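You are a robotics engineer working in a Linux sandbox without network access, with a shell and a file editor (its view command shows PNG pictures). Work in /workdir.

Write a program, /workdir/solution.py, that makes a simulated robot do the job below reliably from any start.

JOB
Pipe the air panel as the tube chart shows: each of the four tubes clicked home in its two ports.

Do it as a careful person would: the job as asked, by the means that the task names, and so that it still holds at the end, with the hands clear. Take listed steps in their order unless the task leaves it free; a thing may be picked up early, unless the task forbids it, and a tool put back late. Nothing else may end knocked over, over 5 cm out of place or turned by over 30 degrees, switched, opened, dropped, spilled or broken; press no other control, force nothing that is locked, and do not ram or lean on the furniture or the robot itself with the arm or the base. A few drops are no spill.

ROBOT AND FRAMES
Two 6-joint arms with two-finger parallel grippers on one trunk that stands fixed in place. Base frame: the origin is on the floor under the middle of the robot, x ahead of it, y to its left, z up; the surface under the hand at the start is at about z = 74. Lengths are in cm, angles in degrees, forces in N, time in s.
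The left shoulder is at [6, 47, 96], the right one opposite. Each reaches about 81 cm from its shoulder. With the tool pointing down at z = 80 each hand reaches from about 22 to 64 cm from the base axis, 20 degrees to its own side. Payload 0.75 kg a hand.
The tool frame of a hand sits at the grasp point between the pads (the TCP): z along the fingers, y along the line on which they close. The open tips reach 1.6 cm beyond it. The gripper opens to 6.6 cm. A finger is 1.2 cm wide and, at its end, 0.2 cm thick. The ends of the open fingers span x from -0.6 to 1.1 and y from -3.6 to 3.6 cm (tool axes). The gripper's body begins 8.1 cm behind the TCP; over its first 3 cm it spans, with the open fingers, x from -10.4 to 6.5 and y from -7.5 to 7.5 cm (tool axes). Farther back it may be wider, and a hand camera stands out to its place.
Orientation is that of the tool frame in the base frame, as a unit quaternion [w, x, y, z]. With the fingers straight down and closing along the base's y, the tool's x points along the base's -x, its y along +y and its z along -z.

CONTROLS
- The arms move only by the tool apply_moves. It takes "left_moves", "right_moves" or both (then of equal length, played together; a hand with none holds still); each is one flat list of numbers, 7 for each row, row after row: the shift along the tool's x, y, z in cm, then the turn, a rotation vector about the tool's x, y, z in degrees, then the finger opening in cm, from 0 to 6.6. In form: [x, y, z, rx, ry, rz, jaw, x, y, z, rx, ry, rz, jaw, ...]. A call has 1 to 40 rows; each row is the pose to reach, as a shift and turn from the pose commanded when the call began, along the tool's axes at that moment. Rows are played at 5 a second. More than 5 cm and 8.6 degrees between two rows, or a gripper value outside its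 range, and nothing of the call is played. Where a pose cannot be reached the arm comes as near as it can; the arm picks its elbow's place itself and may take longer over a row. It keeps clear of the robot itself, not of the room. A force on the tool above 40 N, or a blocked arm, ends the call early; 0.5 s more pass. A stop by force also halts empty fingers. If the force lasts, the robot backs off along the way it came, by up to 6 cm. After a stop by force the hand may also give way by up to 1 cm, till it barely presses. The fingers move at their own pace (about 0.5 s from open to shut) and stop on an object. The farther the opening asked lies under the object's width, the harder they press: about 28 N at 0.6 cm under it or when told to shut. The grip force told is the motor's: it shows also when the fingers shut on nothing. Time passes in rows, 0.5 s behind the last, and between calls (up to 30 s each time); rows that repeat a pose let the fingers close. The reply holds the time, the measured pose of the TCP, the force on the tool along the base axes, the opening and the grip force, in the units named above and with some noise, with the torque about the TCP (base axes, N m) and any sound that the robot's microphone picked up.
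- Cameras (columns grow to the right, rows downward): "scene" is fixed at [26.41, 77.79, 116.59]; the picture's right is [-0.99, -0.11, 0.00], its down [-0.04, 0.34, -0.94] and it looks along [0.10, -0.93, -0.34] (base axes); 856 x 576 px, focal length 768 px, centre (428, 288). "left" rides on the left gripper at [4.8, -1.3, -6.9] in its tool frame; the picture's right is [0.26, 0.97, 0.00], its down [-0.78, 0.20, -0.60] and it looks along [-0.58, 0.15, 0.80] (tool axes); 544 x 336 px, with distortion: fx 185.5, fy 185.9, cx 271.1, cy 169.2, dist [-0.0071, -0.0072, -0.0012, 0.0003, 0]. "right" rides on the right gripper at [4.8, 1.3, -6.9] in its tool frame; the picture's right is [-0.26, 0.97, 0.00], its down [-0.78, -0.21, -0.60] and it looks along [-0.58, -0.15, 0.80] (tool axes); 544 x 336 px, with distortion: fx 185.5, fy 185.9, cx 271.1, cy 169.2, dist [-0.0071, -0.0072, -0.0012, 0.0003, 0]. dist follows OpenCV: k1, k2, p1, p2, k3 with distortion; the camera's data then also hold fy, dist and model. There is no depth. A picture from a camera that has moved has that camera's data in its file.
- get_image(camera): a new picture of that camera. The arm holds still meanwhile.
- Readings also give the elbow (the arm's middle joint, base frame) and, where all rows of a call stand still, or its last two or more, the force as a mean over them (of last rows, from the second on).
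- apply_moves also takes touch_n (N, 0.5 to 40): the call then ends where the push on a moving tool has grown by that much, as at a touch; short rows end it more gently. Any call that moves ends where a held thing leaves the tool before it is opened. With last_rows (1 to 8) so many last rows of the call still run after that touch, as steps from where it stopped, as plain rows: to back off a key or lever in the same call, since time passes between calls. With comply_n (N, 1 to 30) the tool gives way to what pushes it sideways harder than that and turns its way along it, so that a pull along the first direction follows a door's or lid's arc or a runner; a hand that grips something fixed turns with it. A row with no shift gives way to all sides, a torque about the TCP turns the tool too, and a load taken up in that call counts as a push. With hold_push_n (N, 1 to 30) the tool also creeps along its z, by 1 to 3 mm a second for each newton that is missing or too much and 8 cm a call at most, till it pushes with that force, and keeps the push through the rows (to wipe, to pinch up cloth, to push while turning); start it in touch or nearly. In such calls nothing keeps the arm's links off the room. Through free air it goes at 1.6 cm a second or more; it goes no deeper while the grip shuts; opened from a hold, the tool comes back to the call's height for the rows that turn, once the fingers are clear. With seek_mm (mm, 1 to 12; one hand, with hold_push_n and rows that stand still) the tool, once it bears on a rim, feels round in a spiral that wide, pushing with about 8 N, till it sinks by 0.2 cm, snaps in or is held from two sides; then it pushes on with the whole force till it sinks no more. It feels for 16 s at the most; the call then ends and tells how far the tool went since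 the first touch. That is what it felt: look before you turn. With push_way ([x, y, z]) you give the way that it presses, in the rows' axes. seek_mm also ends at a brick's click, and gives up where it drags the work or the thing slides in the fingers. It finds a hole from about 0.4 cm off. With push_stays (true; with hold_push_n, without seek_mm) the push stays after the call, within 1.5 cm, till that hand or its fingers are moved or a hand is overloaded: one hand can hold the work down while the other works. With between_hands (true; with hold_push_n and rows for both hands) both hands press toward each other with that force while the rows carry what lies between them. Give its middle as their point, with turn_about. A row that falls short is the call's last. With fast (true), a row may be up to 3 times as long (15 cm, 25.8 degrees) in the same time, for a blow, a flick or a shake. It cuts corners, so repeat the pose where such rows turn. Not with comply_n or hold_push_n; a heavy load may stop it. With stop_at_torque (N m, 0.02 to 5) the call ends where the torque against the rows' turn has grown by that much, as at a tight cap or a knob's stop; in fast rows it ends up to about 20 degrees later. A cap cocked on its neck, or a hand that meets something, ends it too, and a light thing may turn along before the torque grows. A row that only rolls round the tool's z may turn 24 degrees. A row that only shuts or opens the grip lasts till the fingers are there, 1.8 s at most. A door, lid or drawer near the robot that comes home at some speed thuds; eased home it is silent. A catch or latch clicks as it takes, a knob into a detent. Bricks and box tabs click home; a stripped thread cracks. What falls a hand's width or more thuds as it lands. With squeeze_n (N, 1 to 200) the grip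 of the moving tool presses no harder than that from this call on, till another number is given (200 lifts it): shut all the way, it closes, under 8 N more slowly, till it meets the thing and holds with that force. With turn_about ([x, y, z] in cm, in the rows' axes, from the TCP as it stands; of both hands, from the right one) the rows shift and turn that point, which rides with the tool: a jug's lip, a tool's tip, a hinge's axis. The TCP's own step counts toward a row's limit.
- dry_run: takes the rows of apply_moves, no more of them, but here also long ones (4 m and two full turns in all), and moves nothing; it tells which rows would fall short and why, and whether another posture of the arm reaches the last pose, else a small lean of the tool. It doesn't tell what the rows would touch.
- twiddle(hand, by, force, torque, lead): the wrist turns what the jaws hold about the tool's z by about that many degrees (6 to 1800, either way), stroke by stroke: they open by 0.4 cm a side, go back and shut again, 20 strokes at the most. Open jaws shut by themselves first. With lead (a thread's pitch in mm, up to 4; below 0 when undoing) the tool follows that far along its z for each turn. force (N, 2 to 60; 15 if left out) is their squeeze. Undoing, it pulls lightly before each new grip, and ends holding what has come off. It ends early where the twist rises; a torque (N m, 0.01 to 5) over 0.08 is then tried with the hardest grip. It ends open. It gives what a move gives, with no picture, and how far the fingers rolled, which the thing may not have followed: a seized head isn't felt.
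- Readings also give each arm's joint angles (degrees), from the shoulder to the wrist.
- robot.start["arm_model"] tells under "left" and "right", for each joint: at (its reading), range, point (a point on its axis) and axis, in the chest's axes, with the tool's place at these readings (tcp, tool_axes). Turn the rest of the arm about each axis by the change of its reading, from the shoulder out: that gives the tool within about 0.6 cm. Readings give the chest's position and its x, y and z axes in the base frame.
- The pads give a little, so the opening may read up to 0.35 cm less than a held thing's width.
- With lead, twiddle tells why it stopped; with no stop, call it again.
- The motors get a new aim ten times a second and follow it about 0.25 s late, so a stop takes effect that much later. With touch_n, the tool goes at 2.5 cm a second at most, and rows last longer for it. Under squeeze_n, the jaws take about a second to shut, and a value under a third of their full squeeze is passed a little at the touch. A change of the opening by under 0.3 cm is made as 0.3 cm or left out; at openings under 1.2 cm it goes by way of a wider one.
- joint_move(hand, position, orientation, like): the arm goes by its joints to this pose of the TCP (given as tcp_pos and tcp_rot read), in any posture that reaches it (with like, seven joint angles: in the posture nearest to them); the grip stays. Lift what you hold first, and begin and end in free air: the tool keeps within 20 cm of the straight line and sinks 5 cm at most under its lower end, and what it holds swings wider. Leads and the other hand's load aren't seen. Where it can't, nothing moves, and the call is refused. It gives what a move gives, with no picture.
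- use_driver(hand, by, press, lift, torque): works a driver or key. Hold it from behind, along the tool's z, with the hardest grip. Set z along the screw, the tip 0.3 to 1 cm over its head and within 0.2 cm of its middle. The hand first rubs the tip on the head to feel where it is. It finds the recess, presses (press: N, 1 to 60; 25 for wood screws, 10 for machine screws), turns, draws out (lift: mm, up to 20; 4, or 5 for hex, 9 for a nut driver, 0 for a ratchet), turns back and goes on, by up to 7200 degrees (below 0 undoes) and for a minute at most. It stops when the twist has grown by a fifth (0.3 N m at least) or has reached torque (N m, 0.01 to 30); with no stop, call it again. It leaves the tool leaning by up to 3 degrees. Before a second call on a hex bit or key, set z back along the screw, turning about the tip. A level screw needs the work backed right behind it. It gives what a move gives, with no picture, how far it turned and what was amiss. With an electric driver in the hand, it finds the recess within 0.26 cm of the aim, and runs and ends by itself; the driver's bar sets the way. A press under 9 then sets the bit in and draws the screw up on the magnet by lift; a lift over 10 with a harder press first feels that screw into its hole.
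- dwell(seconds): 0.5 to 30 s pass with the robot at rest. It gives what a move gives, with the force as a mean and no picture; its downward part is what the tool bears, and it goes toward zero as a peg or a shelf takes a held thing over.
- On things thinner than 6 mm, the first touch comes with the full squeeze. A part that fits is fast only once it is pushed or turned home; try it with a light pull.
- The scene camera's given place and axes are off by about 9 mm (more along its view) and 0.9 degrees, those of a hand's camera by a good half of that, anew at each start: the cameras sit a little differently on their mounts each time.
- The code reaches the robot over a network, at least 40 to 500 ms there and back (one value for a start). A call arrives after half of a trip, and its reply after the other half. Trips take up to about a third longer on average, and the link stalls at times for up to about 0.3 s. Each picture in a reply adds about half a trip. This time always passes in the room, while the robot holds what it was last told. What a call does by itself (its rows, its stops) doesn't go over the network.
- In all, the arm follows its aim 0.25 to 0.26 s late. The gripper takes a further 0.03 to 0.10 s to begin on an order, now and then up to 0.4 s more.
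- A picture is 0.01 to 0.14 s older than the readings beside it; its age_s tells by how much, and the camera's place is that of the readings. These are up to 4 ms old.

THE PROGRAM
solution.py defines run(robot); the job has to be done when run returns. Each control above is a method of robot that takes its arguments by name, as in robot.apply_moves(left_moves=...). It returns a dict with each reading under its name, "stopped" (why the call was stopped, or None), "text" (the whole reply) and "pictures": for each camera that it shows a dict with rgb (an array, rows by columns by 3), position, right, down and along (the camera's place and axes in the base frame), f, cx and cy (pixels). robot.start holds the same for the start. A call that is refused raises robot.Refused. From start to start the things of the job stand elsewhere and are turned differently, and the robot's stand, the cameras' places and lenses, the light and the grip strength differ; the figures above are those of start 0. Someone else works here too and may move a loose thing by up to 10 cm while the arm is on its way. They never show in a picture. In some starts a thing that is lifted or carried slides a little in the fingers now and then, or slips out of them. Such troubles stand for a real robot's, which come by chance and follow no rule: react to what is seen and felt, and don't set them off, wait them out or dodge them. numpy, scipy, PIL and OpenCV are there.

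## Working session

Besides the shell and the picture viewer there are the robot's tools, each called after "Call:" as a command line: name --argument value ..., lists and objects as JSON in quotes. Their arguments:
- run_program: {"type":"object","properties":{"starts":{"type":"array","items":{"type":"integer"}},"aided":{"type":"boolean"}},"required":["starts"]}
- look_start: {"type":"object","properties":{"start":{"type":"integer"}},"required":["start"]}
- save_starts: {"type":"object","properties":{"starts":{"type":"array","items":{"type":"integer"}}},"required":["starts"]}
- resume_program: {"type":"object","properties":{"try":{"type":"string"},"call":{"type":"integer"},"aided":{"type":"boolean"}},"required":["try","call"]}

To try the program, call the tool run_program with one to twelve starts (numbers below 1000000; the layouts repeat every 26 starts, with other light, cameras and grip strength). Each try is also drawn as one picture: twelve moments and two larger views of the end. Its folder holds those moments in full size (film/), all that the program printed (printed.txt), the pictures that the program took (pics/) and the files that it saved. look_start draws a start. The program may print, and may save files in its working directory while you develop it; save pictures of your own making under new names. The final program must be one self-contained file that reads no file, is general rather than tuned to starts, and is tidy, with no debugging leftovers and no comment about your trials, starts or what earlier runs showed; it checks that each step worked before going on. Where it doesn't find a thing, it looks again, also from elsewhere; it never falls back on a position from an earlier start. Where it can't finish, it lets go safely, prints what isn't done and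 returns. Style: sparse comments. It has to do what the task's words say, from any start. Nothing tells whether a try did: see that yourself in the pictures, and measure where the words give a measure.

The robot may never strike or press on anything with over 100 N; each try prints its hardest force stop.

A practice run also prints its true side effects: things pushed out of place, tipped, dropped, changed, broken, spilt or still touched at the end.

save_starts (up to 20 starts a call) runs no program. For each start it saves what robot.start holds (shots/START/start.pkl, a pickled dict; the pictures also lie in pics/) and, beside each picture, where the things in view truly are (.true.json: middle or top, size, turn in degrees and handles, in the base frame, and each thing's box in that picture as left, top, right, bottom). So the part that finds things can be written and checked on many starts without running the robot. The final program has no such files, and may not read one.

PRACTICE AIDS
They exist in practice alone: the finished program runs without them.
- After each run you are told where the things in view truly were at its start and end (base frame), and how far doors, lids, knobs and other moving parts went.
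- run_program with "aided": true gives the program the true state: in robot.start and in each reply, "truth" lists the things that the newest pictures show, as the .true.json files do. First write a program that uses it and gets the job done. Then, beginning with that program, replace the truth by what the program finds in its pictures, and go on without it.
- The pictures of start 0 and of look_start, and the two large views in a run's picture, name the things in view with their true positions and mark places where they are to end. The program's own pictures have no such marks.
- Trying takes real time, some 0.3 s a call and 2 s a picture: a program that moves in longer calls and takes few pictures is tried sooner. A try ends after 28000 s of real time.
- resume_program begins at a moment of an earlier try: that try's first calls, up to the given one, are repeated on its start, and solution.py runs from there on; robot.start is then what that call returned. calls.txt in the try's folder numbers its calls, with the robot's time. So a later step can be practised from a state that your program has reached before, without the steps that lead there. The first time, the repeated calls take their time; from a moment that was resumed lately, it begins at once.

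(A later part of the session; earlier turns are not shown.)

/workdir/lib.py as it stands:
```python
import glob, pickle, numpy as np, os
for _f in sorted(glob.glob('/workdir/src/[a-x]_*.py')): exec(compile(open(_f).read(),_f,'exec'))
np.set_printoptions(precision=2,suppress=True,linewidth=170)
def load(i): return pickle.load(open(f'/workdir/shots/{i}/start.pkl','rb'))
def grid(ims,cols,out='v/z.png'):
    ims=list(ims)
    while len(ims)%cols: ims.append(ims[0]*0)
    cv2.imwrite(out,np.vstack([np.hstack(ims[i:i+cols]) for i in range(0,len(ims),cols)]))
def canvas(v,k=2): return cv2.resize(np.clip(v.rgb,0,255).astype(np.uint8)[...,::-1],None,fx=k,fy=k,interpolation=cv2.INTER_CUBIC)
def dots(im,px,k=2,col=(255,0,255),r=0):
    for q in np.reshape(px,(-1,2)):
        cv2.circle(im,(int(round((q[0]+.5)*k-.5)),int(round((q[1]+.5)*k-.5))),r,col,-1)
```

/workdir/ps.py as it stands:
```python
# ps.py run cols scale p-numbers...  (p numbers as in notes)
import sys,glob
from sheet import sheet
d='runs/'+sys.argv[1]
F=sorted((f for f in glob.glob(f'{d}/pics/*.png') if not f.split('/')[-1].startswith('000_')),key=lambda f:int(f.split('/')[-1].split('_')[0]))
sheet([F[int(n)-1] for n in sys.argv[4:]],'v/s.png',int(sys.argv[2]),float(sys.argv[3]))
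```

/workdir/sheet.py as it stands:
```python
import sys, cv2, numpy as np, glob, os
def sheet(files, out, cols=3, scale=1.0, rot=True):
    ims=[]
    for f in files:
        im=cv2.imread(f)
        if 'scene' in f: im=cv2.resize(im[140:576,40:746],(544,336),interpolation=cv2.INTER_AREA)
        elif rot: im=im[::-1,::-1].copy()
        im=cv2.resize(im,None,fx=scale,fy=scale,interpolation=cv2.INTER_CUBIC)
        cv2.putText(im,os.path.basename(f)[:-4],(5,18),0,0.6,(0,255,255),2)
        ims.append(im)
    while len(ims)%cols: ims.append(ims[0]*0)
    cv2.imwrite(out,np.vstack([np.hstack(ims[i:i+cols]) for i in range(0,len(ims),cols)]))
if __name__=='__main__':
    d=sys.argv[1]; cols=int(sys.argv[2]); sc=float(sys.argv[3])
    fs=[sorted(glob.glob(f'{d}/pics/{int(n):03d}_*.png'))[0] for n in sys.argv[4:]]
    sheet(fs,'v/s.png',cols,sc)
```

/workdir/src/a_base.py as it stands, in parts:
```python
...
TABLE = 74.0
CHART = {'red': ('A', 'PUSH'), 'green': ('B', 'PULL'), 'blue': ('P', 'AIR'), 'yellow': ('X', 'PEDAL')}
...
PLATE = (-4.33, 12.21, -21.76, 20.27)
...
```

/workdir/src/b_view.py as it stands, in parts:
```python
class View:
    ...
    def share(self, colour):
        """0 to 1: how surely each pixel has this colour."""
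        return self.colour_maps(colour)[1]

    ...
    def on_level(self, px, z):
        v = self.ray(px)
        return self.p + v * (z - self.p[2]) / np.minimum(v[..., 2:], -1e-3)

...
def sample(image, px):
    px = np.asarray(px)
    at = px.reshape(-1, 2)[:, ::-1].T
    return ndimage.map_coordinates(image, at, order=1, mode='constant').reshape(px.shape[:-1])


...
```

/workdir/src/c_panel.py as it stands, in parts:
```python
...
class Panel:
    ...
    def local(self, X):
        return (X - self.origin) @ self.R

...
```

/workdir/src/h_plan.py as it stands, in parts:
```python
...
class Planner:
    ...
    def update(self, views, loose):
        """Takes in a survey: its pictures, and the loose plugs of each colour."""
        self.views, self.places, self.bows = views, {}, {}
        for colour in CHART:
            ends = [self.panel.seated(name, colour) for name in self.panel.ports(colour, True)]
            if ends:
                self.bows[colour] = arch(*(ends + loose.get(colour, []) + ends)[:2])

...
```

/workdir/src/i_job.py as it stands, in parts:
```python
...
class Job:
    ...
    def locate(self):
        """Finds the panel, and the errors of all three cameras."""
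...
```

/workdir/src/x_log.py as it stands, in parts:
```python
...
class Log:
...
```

View /workdir/v/z1.png

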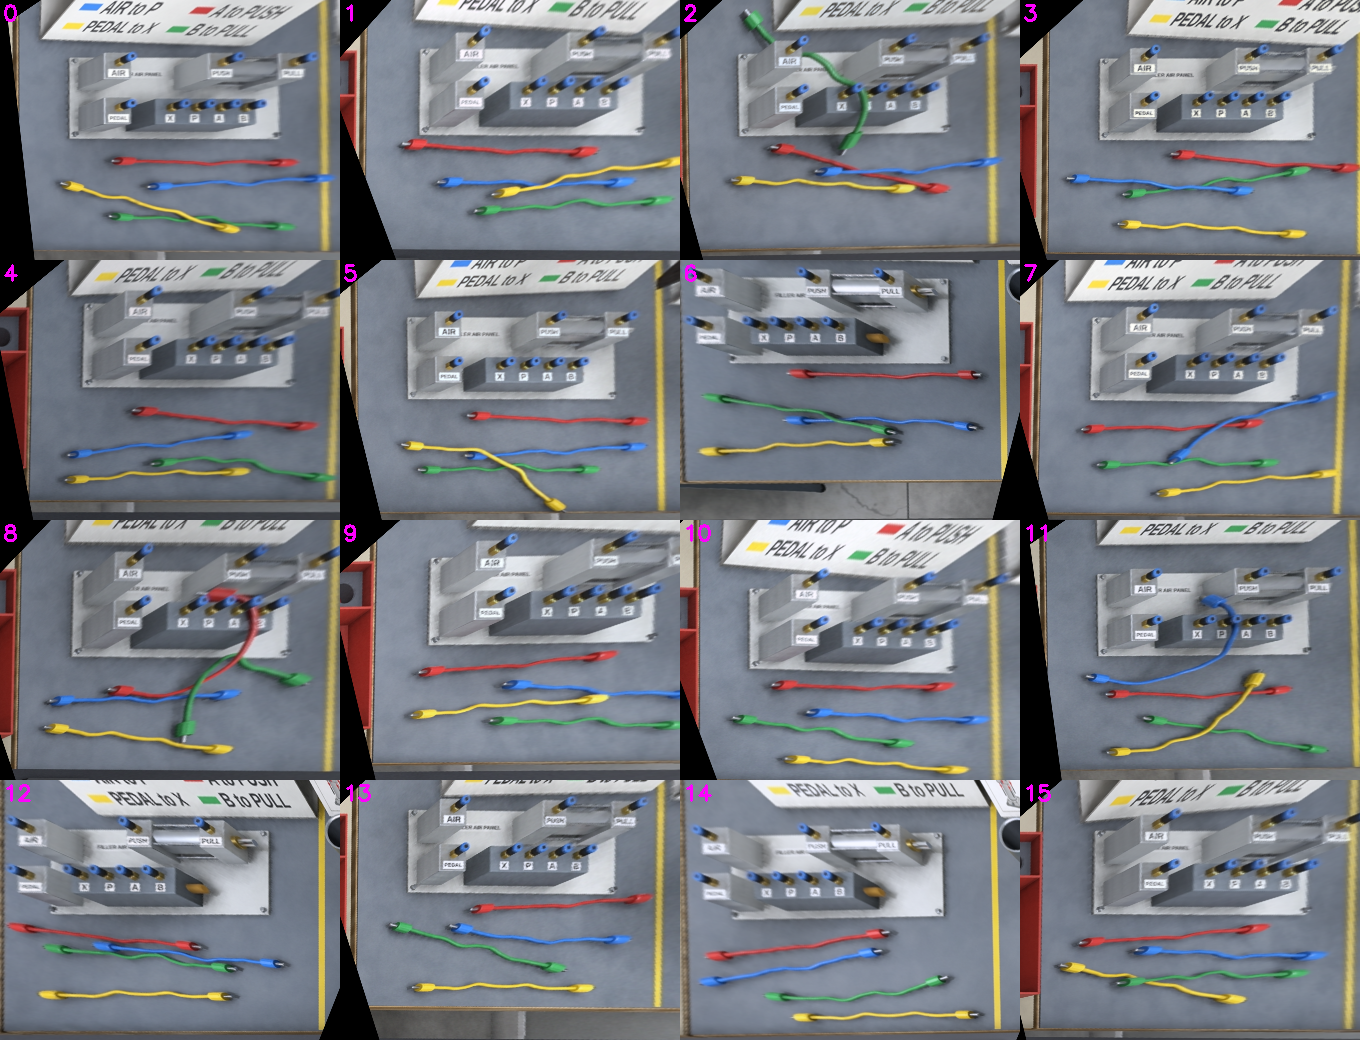

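View /workdir/v/z.png

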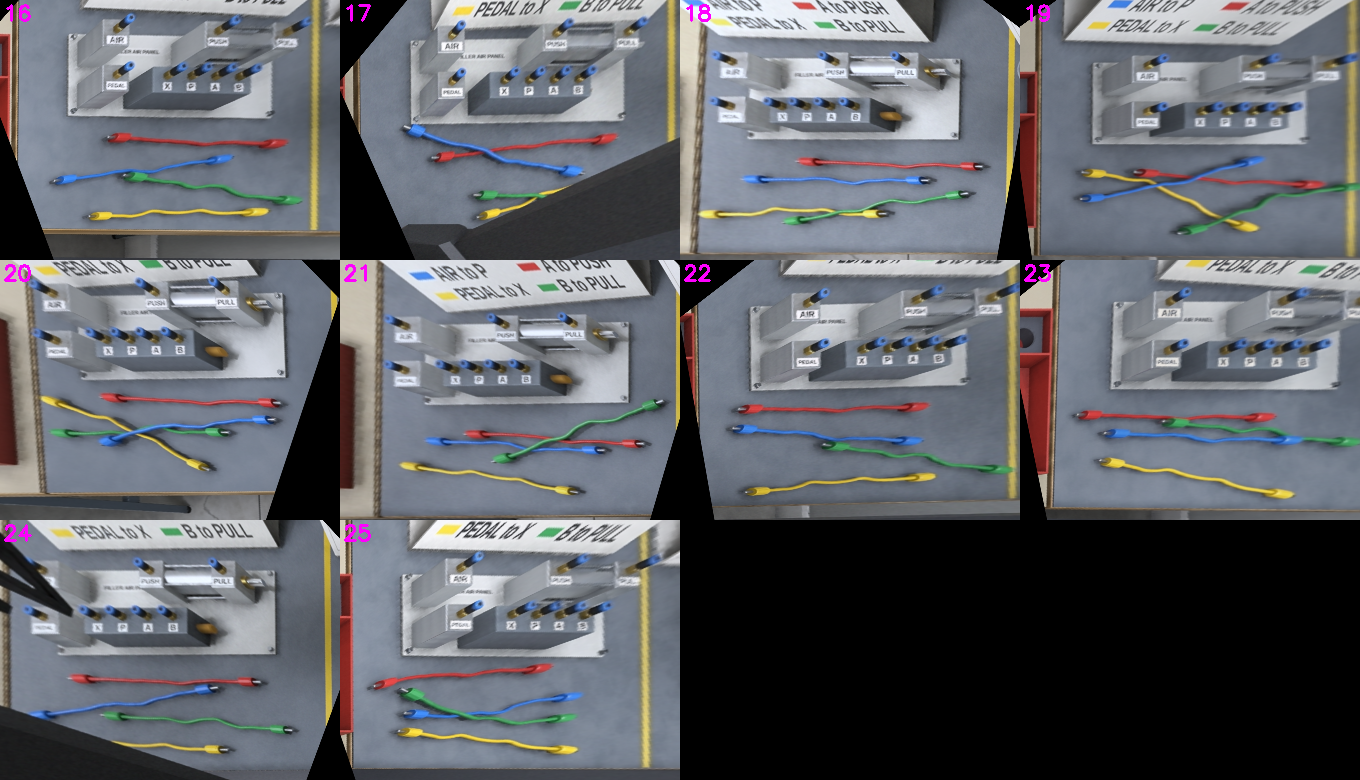

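```bash
cd /workdir && cat >> src/g_find.py <<'EOF'


def covers(panel, views):
    """For each pair (under, over): in how many pictures the one tube's run is broken by the other."""
    votes = collections.Counter()
    for view, under in itertools.product(views, CHART):
        count, labels, stats, _ = cv2.connectedComponentsWithStats((view.share(under) * (1 - view.hidden) > 0.5).astype(np.uint8))
        pieces = [np.argwhere(labels == k)[:, ::-1] for k in range(1, count) if stats[k, cv2.CC_STAT_AREA] >= 15]
        found = set()
        for a, b in itertools.combinations(pieces, 2):
            gaps, nearest = cKDTree(a).query(b)
            bridge = np.linspace(a[nearest[gaps.argmin()]], b[gaps.argmin()], 14)
            X = panel.local(view.on_level(bridge, TABLE + 0.5))
            if np.linalg.norm(X[0] - X[-1]) < 7 and X[:, 0].max() < PLATE[0] + 1.5 and np.abs(X[:, 1]).max() < 29:
                found |= {over for over in CHART if over != under and sample(view.share(over), bridge).mean() > 0.3}
        votes.update((under, over) for over in found)
    return votes
EOF
cat t9.py; cat > t10.py <<'EOF'
from lib import *
import sys
class R:
    class Refused(Exception): pass
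    def __init__(s,st): s.start=st
    def dry_run(s,**k): return dict(text='ok',pictures={})
out={}
for i in range(26):
    job=Job(Log(R(load(i)))); views=job.locate()
    print(i,dict(covers(job.panel,views)))
EOF
time python3 t10.py
```

```text
from lib import *
import sys
for i in map(int,sys.argv[1:]) if sys.argv[1:] else range(26):
    class F:
        start=load(i); Refused=KeyError
        def dry_run(**kw): return {'text':''}
    NOTES.clear(); t0=time.time(); j=Job(F); v=j.locate(); t1=time.time(); w=j.choose(v)
    print(i,j.panel.origin[:2],'%.1f'%w.cost,w.arm.side,w.plug.colour,w.plug.c,w.plug.a,w.slant,w.side,w.port, j.planner.place(w.arm,in_grip(w.plug.colour,w.slant),w.port) if w.port else '','%.1f %.1f'%(t1-t0,time.time()-t1))
0 {('green', 'yellow'): 3}
1 {('blue', 'yellow'): 2}
2 {('red', 'blue'): 3}
3 {('green', 'blue'): 1}
4 {}
5 {('green', 'yellow'): 1, ('blue', 'yellow'): 2}
6 {('blue', 'green'): 2}
7 {('red', 'blue'): 2}
8 {('red', 'green'): 3, ('green', 'red'): 2, ('blue', 'green'): 2}
9 {}
10 {}
11 {('red', 'yellow'): 2, ('green', 'yellow'): 3}
12 {}
13 {}
14 {}
15 {('yellow', 'green'): 2}
16 {}
17 {('red', 'blue'): 2, ('yellow', 'green'): 2}
18 {('yellow', 'green'): 3}
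19 {('red', 'blue'): 2, ('yellow', 'blue'): 1, ('yellow', 'green'): 2}
20 {('yellow', 'blue'): 1, ('green', 'yellow'): 1}
21 {('red', 'green'): 3, ('blue', 'green'): 2}
22 {}
23 {('green', 'blue'): 1}
24 {}
25 {('blue', 'green'): 2}
real	0m56.327s
user	0m55.477s
sys	0m1.079s
```

```bash
cd /workdir && cat runs/015_start{0,1,14,2,6,8}/notes.txt | grep -E '  in \[.*\] [0-9]|stands|press|snap|heel' | awk '{ if ($4=="in") printf("\n"); if ($4=="stands") printf(" S%s,%s,%s(%s)",$5,$6,$7,$11); else if ($4=="press") printf(" p%s",$5); else if ($4=="in") printf("in %s %s %s",$5,$6,$7); else if ($4=="heel") printf(" h"); else printf(" SNAP") }' | head -60; echo; cat runs/015_start{0,1,14,2,6,8}/notes.txt | grep seat | awk '{print $(NF-3), $(NF-4)}' >/dev/null; grep -h seat runs/015_start6/notes.txt | tail -8; grep -h seat runs/015_start14/notes.txt | tail -7
```

```text
in [0.11 0.01 -0.77] S[0.07,0.00,0.65](0.79) h h h h p10 p17 p22 SNAP p26 S[-0.14,-0.05,0.16](0.70)
in [0.00 -0.01 -0.81] S[0.04,0.03,0.54](0.74) h h p10 SNAP p17 S[-0.00,0.07,0.02](0.61)
in [0.04 -0.03 -0.86] S[0.02,-0.04,0.55](0.87) h h h p10 SNAP p17 S[-0.19,-0.10,0.07](0.74)
in [-0.08 -0.04 -0.78] S[-0.13,-0.04,0.71](0.80) h p10 p17 SNAP p22 S[-0.40,0.00,-0.06](0.73)
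in [-0.02 -0.01 -0.91] S[-0.08,-0.12,0.59](0.57) h p10 p17 SNAP p22 S[-0.06,0.01,0.10](0.52)
in [0.01 -0.07 -0.71] S[0.12,-0.04,0.67](0.49) h h p10 p17 SNAP p22 S[-0.01,0.08,0.05](0.46)
in [0.02 0.03 -0.90] S[0.00,-0.05,0.52](0.66) h h p10 SNAP p17 S[-0.11,-0.13,0.19](0.58)
in [0.09 -0.29 -0.84] S[-0.05,-0.11,0.63](0.75) h h h p10 p17 SNAP p22 S[-0.06,-0.16,0.03](0.65)
in [-0.03 0.06 -0.86] S[0.00,0.03,0.49](0.67) h h p10 SNAP p17 S[-0.12,0.01,0.03](0.64)
in [0.02 -0.00 -0.77] S[0.00,-0.02,0.66](0.78) h p10 p17 SNAP p22 S[-0.07,-0.13,0.09](0.70)
in [0.06 0.04 -0.87] S[-0.01,-0.09,0.59](0.79) h p10 p17 p22 SNAP p26 S[-0.16,-0.08,0.07](0.71)
in [0.03 -0.01 -0.73] S[-0.07,0.11,0.77](0.88) h h p10 SNAP p17 S[-0.22,0.21,-0.03](0.74)
in [-0.02 -0.07 -0.78] S[0.00,-0.07,0.69](0.73) h h p10 SNAP p17 S[-0.12,-0.07,0.10](0.75)
in [0.03 0.00 -0.70] S[-0.08,-0.03,0.72](0.52) h p10 p17 SNAP p22 S[0.07,0.08,-0.01](0.45)
in [0.12 -0.08 -0.61] S[-0.00,-0.06,0.81](0.78) h h p10 p17 SNAP p22 S[-0.04,-0.00,0.02](0.58)
in [-0.58 -0.58 -1.31]
in [-0.22 -0.72 -1.20]
in [-0.43 -0.50 -1.06] S[0.00,0.00,0.00](0.00)
in [0.04 0.07 -0.81] S[0.04,-0.00,0.64](0.74) h h p10 SNAP p17 S[-0.00,-0.02,0.05](0.75)
in [0.06 -0.06 -0.76] S[0.10,0.05,0.68](0.92) h h p10 SNAP p17 S[-0.19,0.06,0.09](0.63)
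in [0.08 0.11 -0.72] S[-0.02,-0.10,0.75](0.72) h h p10 p17 p22 SNAP p26 S[-0.14,-0.17,0.14](0.68)
in [-0.11 0.13 -0.92] S[-0.22,0.19,0.47](0.76) h h p10 SNAP p17 S[-0.22,0.11,-0.04](0.72)
in [-0.05 0.05 -0.76] S[-0.04,0.03,0.70](0.76) h h h p10 p17 SNAP p22 S[-0.09,0.06,0.08](0.74)
in [0.05 -0.00 -0.72] S[-0.11,0.15,0.69](0.76) h p10 SNAP p17 S[-0.33,0.16,-0.10](0.71)
in [0.00 0.04 -0.85] S[0.09,0.03,0.56](0.67) h h p10 p17 SNAP p22 S[-0.01,-0.13,0.06](0.69)
in [0.08 0.05 -0.81] S[-0.07,-0.12,0.65](0.72) h h p10 SNAP p17 S[-0.12,-0.17,0.07](0.70)
in [-0.01 -0.04 -0.83] S[-0.07,-0.11,0.63](0.88) h h p10 p17 SNAP p22 S[-0.05,0.01,0.08](0.83)
in [0.05 0.02 -0.75] S[0.01,-0.00,0.68](0.62) h h h p10 p17 SNAP p22 S[0.05,-0.01,0.02](0.56)
in [0.10 0.04 -0.85] S[-0.04,0.04,0.52](0.76) h h h p10 SNAP p17 S[-0.19,-0.10,0.01](0.63)
in [0.05 0.07 -0.73] S[-0.07,-0.10,0.81](0.78) h h p10 p17 SNAP p22 S[-0.11,-0.17,0.12](0.71)
in [0.13 0.04 -0.68] S[0.02,0.05,0.78](0.57) h p10 SNAP p17 S[-0.06,-0.04,0.05](0.55)
in [-0.00 0.03 -0.80] S[-0.02,0.11,0.71](0.76) h h p10 p17 SNAP p22 S[-0.04,0.09,0.11](0.64)
in [0.05 0.06 -0.72] S[0.01,0.07,0.74](0.80) h h p10 SNAP p17 S[-0.07,0.15,0.05](0.63)
in [0.10 -0.08 -0.81] S[-0.05,0.01,0.56](0.57) h h p10 p17 SNAP p22 S[-0.32,0.17,0.09](0.66)
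in [0.05 -0.05 -0.82] S[-0.04,0.04,0.63](0.76) h h p10 SNAP p17 S[0.02,-0.06,0.01](0.66)
in [-0.02 -0.03 -0.73] S[-0.03,-0.11,0.79](0.78) h p10 SNAP p17 S[-0.10,0.04,0.11](0.74)
in [0.04 -0.07 -0.86] S[0.04,-0.05,0.55](0.72) h h p10 p17 SNAP p22 S[-0.26,0.07,-0.01](0.61)
in [0.05 0.04 -0.66] S[-0.05,-0.12,0.72](0.83) h p10 SNAP p17 S[-0.09,-0.13,0.11](0.72)
in [0.05 -0.01 -0.84] S[-0.19,-0.18,0.78](0.61) h h p10 p17 p22 SNAP p26 S[-0.21,-0.10,0.26](0.66)
in [-0.02 0.01 -0.89] S[-0.08,-0.14,0.56](0.82) h p10 SNAP p17 S[-0.19,-0.10,-0.10](0.77)
in [-0.05 0.09 -0.87] S[-0.01,0.12,0.56](0.57) h h h h p10 p17 SNAP p22 S[-0.03,0.06,0.02](0.38)
in [0.01 0.00 -0.79] S[0.03,-0.09,0.62](0.67) h h h p10 p17 SNAP p22 S[0.01,0.09,0.04](0.69)
in [0.23 0.09 -0.80] S[-0.01,-0.07,0.59](0.53) h p10 p17 SNAP p22 S[0.03,0.09,0.01](0.53)
in [0.11 0.04 -0.59] S[-0.11,-0.13,0.86](0.68) h p10 SNAP p17 S[-0.30,-0.17,0.02](0.57)
639 p171 1134s   seat A [1.00] [1.00] [0.02 -0.00 0.05] [39, 0, 0]
639 p171 1134s   seat PUSH [1.00 1.00 0.00] [1.00 1.00 0.80] [0.06 0.04 0.03] [38, 7, 0]
639 p171 1134s   seat P [1.00 1.00] [1.00 1.00] [0.01 0.02 -0.23] [35, 25, 0]
639 p171 1134s   seat AIR [0.17 1.00] [0.18 1.00] [-0.08 0.00 -0.19] [9, 20, 0]
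639 p171 1134s   seat PEDAL [0.97 1.00] [0.97 1.00] [0.03 0.04 0.05] [35, 18, 0]
639 p171 1134s   seat X [0.97 1.00] [0.97 1.00] [-0.03 0.02 0.05] [37, 16, 0]
639 p171 1134s   seat B [1.00 1.00] [1.00 1.00] [0.07 0.09 -0.07] [37, 0, 15]
639 p171 1134s   seat PULL [1.00 1.00] [1.00 1.00] [0.04 0.04 -0.03] [38, 0, 15]
558 p144 1094s   seat PEDAL [1.00 1.00] [1.00 1.00] [-0.04 0.03 0.14] [33, 21, 8]
585 p151 1142s   seat A [1.00] [1.00] [0.02 -0.01 -0.05] [33, 0, 0]
585 p151 1142s   seat PUSH [1.00 1.00] [1.00 1.00] [0.16 0.26 -0.22] [32, 0, 21]
585 p151 1142s   seat B [1.00 1.00] [1.00 1.00] [0.07 0.08 -0.06] [34, 0, 21]
585 p151 1142s   seat PULL [1.00 1.00] [1.00 1.00] [0.10 0.16 0.07] [29, 0, 20]
585 p151 1142s   seat X [0.97] [0.97] [0.02 0.01 0.10] [32, 0, 0]
585 p151 1142s   seat PEDAL [1.00 1.00] [1.00 1.00] [-0.02 0.05 0.14] [32, 21, 0]
```

```bash
cd /workdir && python3 ps.py 015_start1 2 1.1 95 97 99 100; awk '$1>=349 && $1<=380' runs/015_start1/notes.txt | grep -vE 'seat' | cut -c1-150; python3 -c "
import pickle
L=pickle.load(open('runs/015_start1/log.pkl','rb'))
for c in (364,373,376): print(c,[(t['name'],t['centre'],t.get('tilt')) for t in L[c][2]['truth'] if 'plug' in t['name'] and t['centre'][2]<79])"
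```

```text
349 p93 704s   held [0.29 0.01 1.20] 51.49 0.77 1.36
349 p93 704s   both [0.00 0.07 1.92] 55.45 0.33 [21, 20]
349 p93 704s       est-truth rad/tan/z [0.75 0.13 -0.18] tilt 1.09 2
349 p93 704s   tip [0.79 0.27 1.10] tilt 1.09 along 0.19 bite -0.14
349 p93 704s !!!! trouble the plug has slid in the fingers
349 p93 704s lay 3.14 [37.28 27.40 76.74]
349 p93 704s   path [1.09 1.11 1.18 1.30 1.54 4.65] 34
352 p94 714s   look left 72 [0.02 0.08 0.13]
357 p94 723s   path [0.96 0.96] 32
360 p94 732s   path [0.33 0.33] 11
364 p96 735s   look left 123 [0.02 0.02 -0.06]
365 p97 735s   look right 116 [0.05 0.06 -0.07]
365 p97 735s found blue ([36.49 27.16 74.76] [-0.97 0.24 -0.00] 1.19)
365 p97 735s found yellow ([38.32 15.30 74.76] [0.05 1.00 0.00] 1.60) ([39.04 -15.89 74.76] [0.13 -0.99 -0.00] 1.53)
366 p97 735s ==== pipe left blue [36.49 27.16 74.76] 65 [0.00 0.00 -1.00] None 5.79
366 p97 735s   path [0.33] 11
368 p97 744s   path [0.36 0.42] 12
371 p98 747s   look left 46 [0.01 -0.06 0.01]
371 p98 747s   plug [36.24 27.12 74.81] [-0.95 0.31 -0.00] 0.60 off [-1.53 0.23 3.38] [0.59 0.80 -4.28]
373 p99 750s   look left 13 [0.00 0.00 0.00]
373 p99 750s   plug [36.12 26.82 74.77] [-0.97 0.24 -0.00] 0.72 off [-0.29 -0.24 -0.09] [-0.43 -0.52 3.76]
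375 p99 756s   down [0.14 -0.36 1.25]
376 p99 758s   down [0.46 -0.43 1.01] [-2.50 0.60 26.30]
377 p99 760s   grip 1.28
379 p100 762s   look left 0 [0.00 0.00 0.00]
379 p100 762s !!!! trouble the plug left the fingers
364 [('blue tube plug', [35.8, 27.7, 74.7], 90), ('blue tube plug', [36.0, 29.5, 75.3], 57), ('yellow tube plug', [38.6, 16.5, 74.8], 90), ('yellow tube plug', [39.6, -16.3, 74.8], 90)]
373 [('blue tube plug', [35.7, 27.3, 74.7], 90), ('blue tube plug', [35.9, 30.1, 74.9], 72), ('yellow tube plug', [38.6, 16.5, 74.8], 90), ('yellow tube plug', [39.6, -16.3, 74.8], 90)]
376 [('blue tube plug', [35.7, 26.3, 74.7], 90), ('blue tube plug', [35.6, 29.1, 74.8], 80), ('yellow tube plug', [38.6, 16.5, 74.8], 90), ('yellow tube plug', [39.6, -16.3, 74.8], 90)]
```

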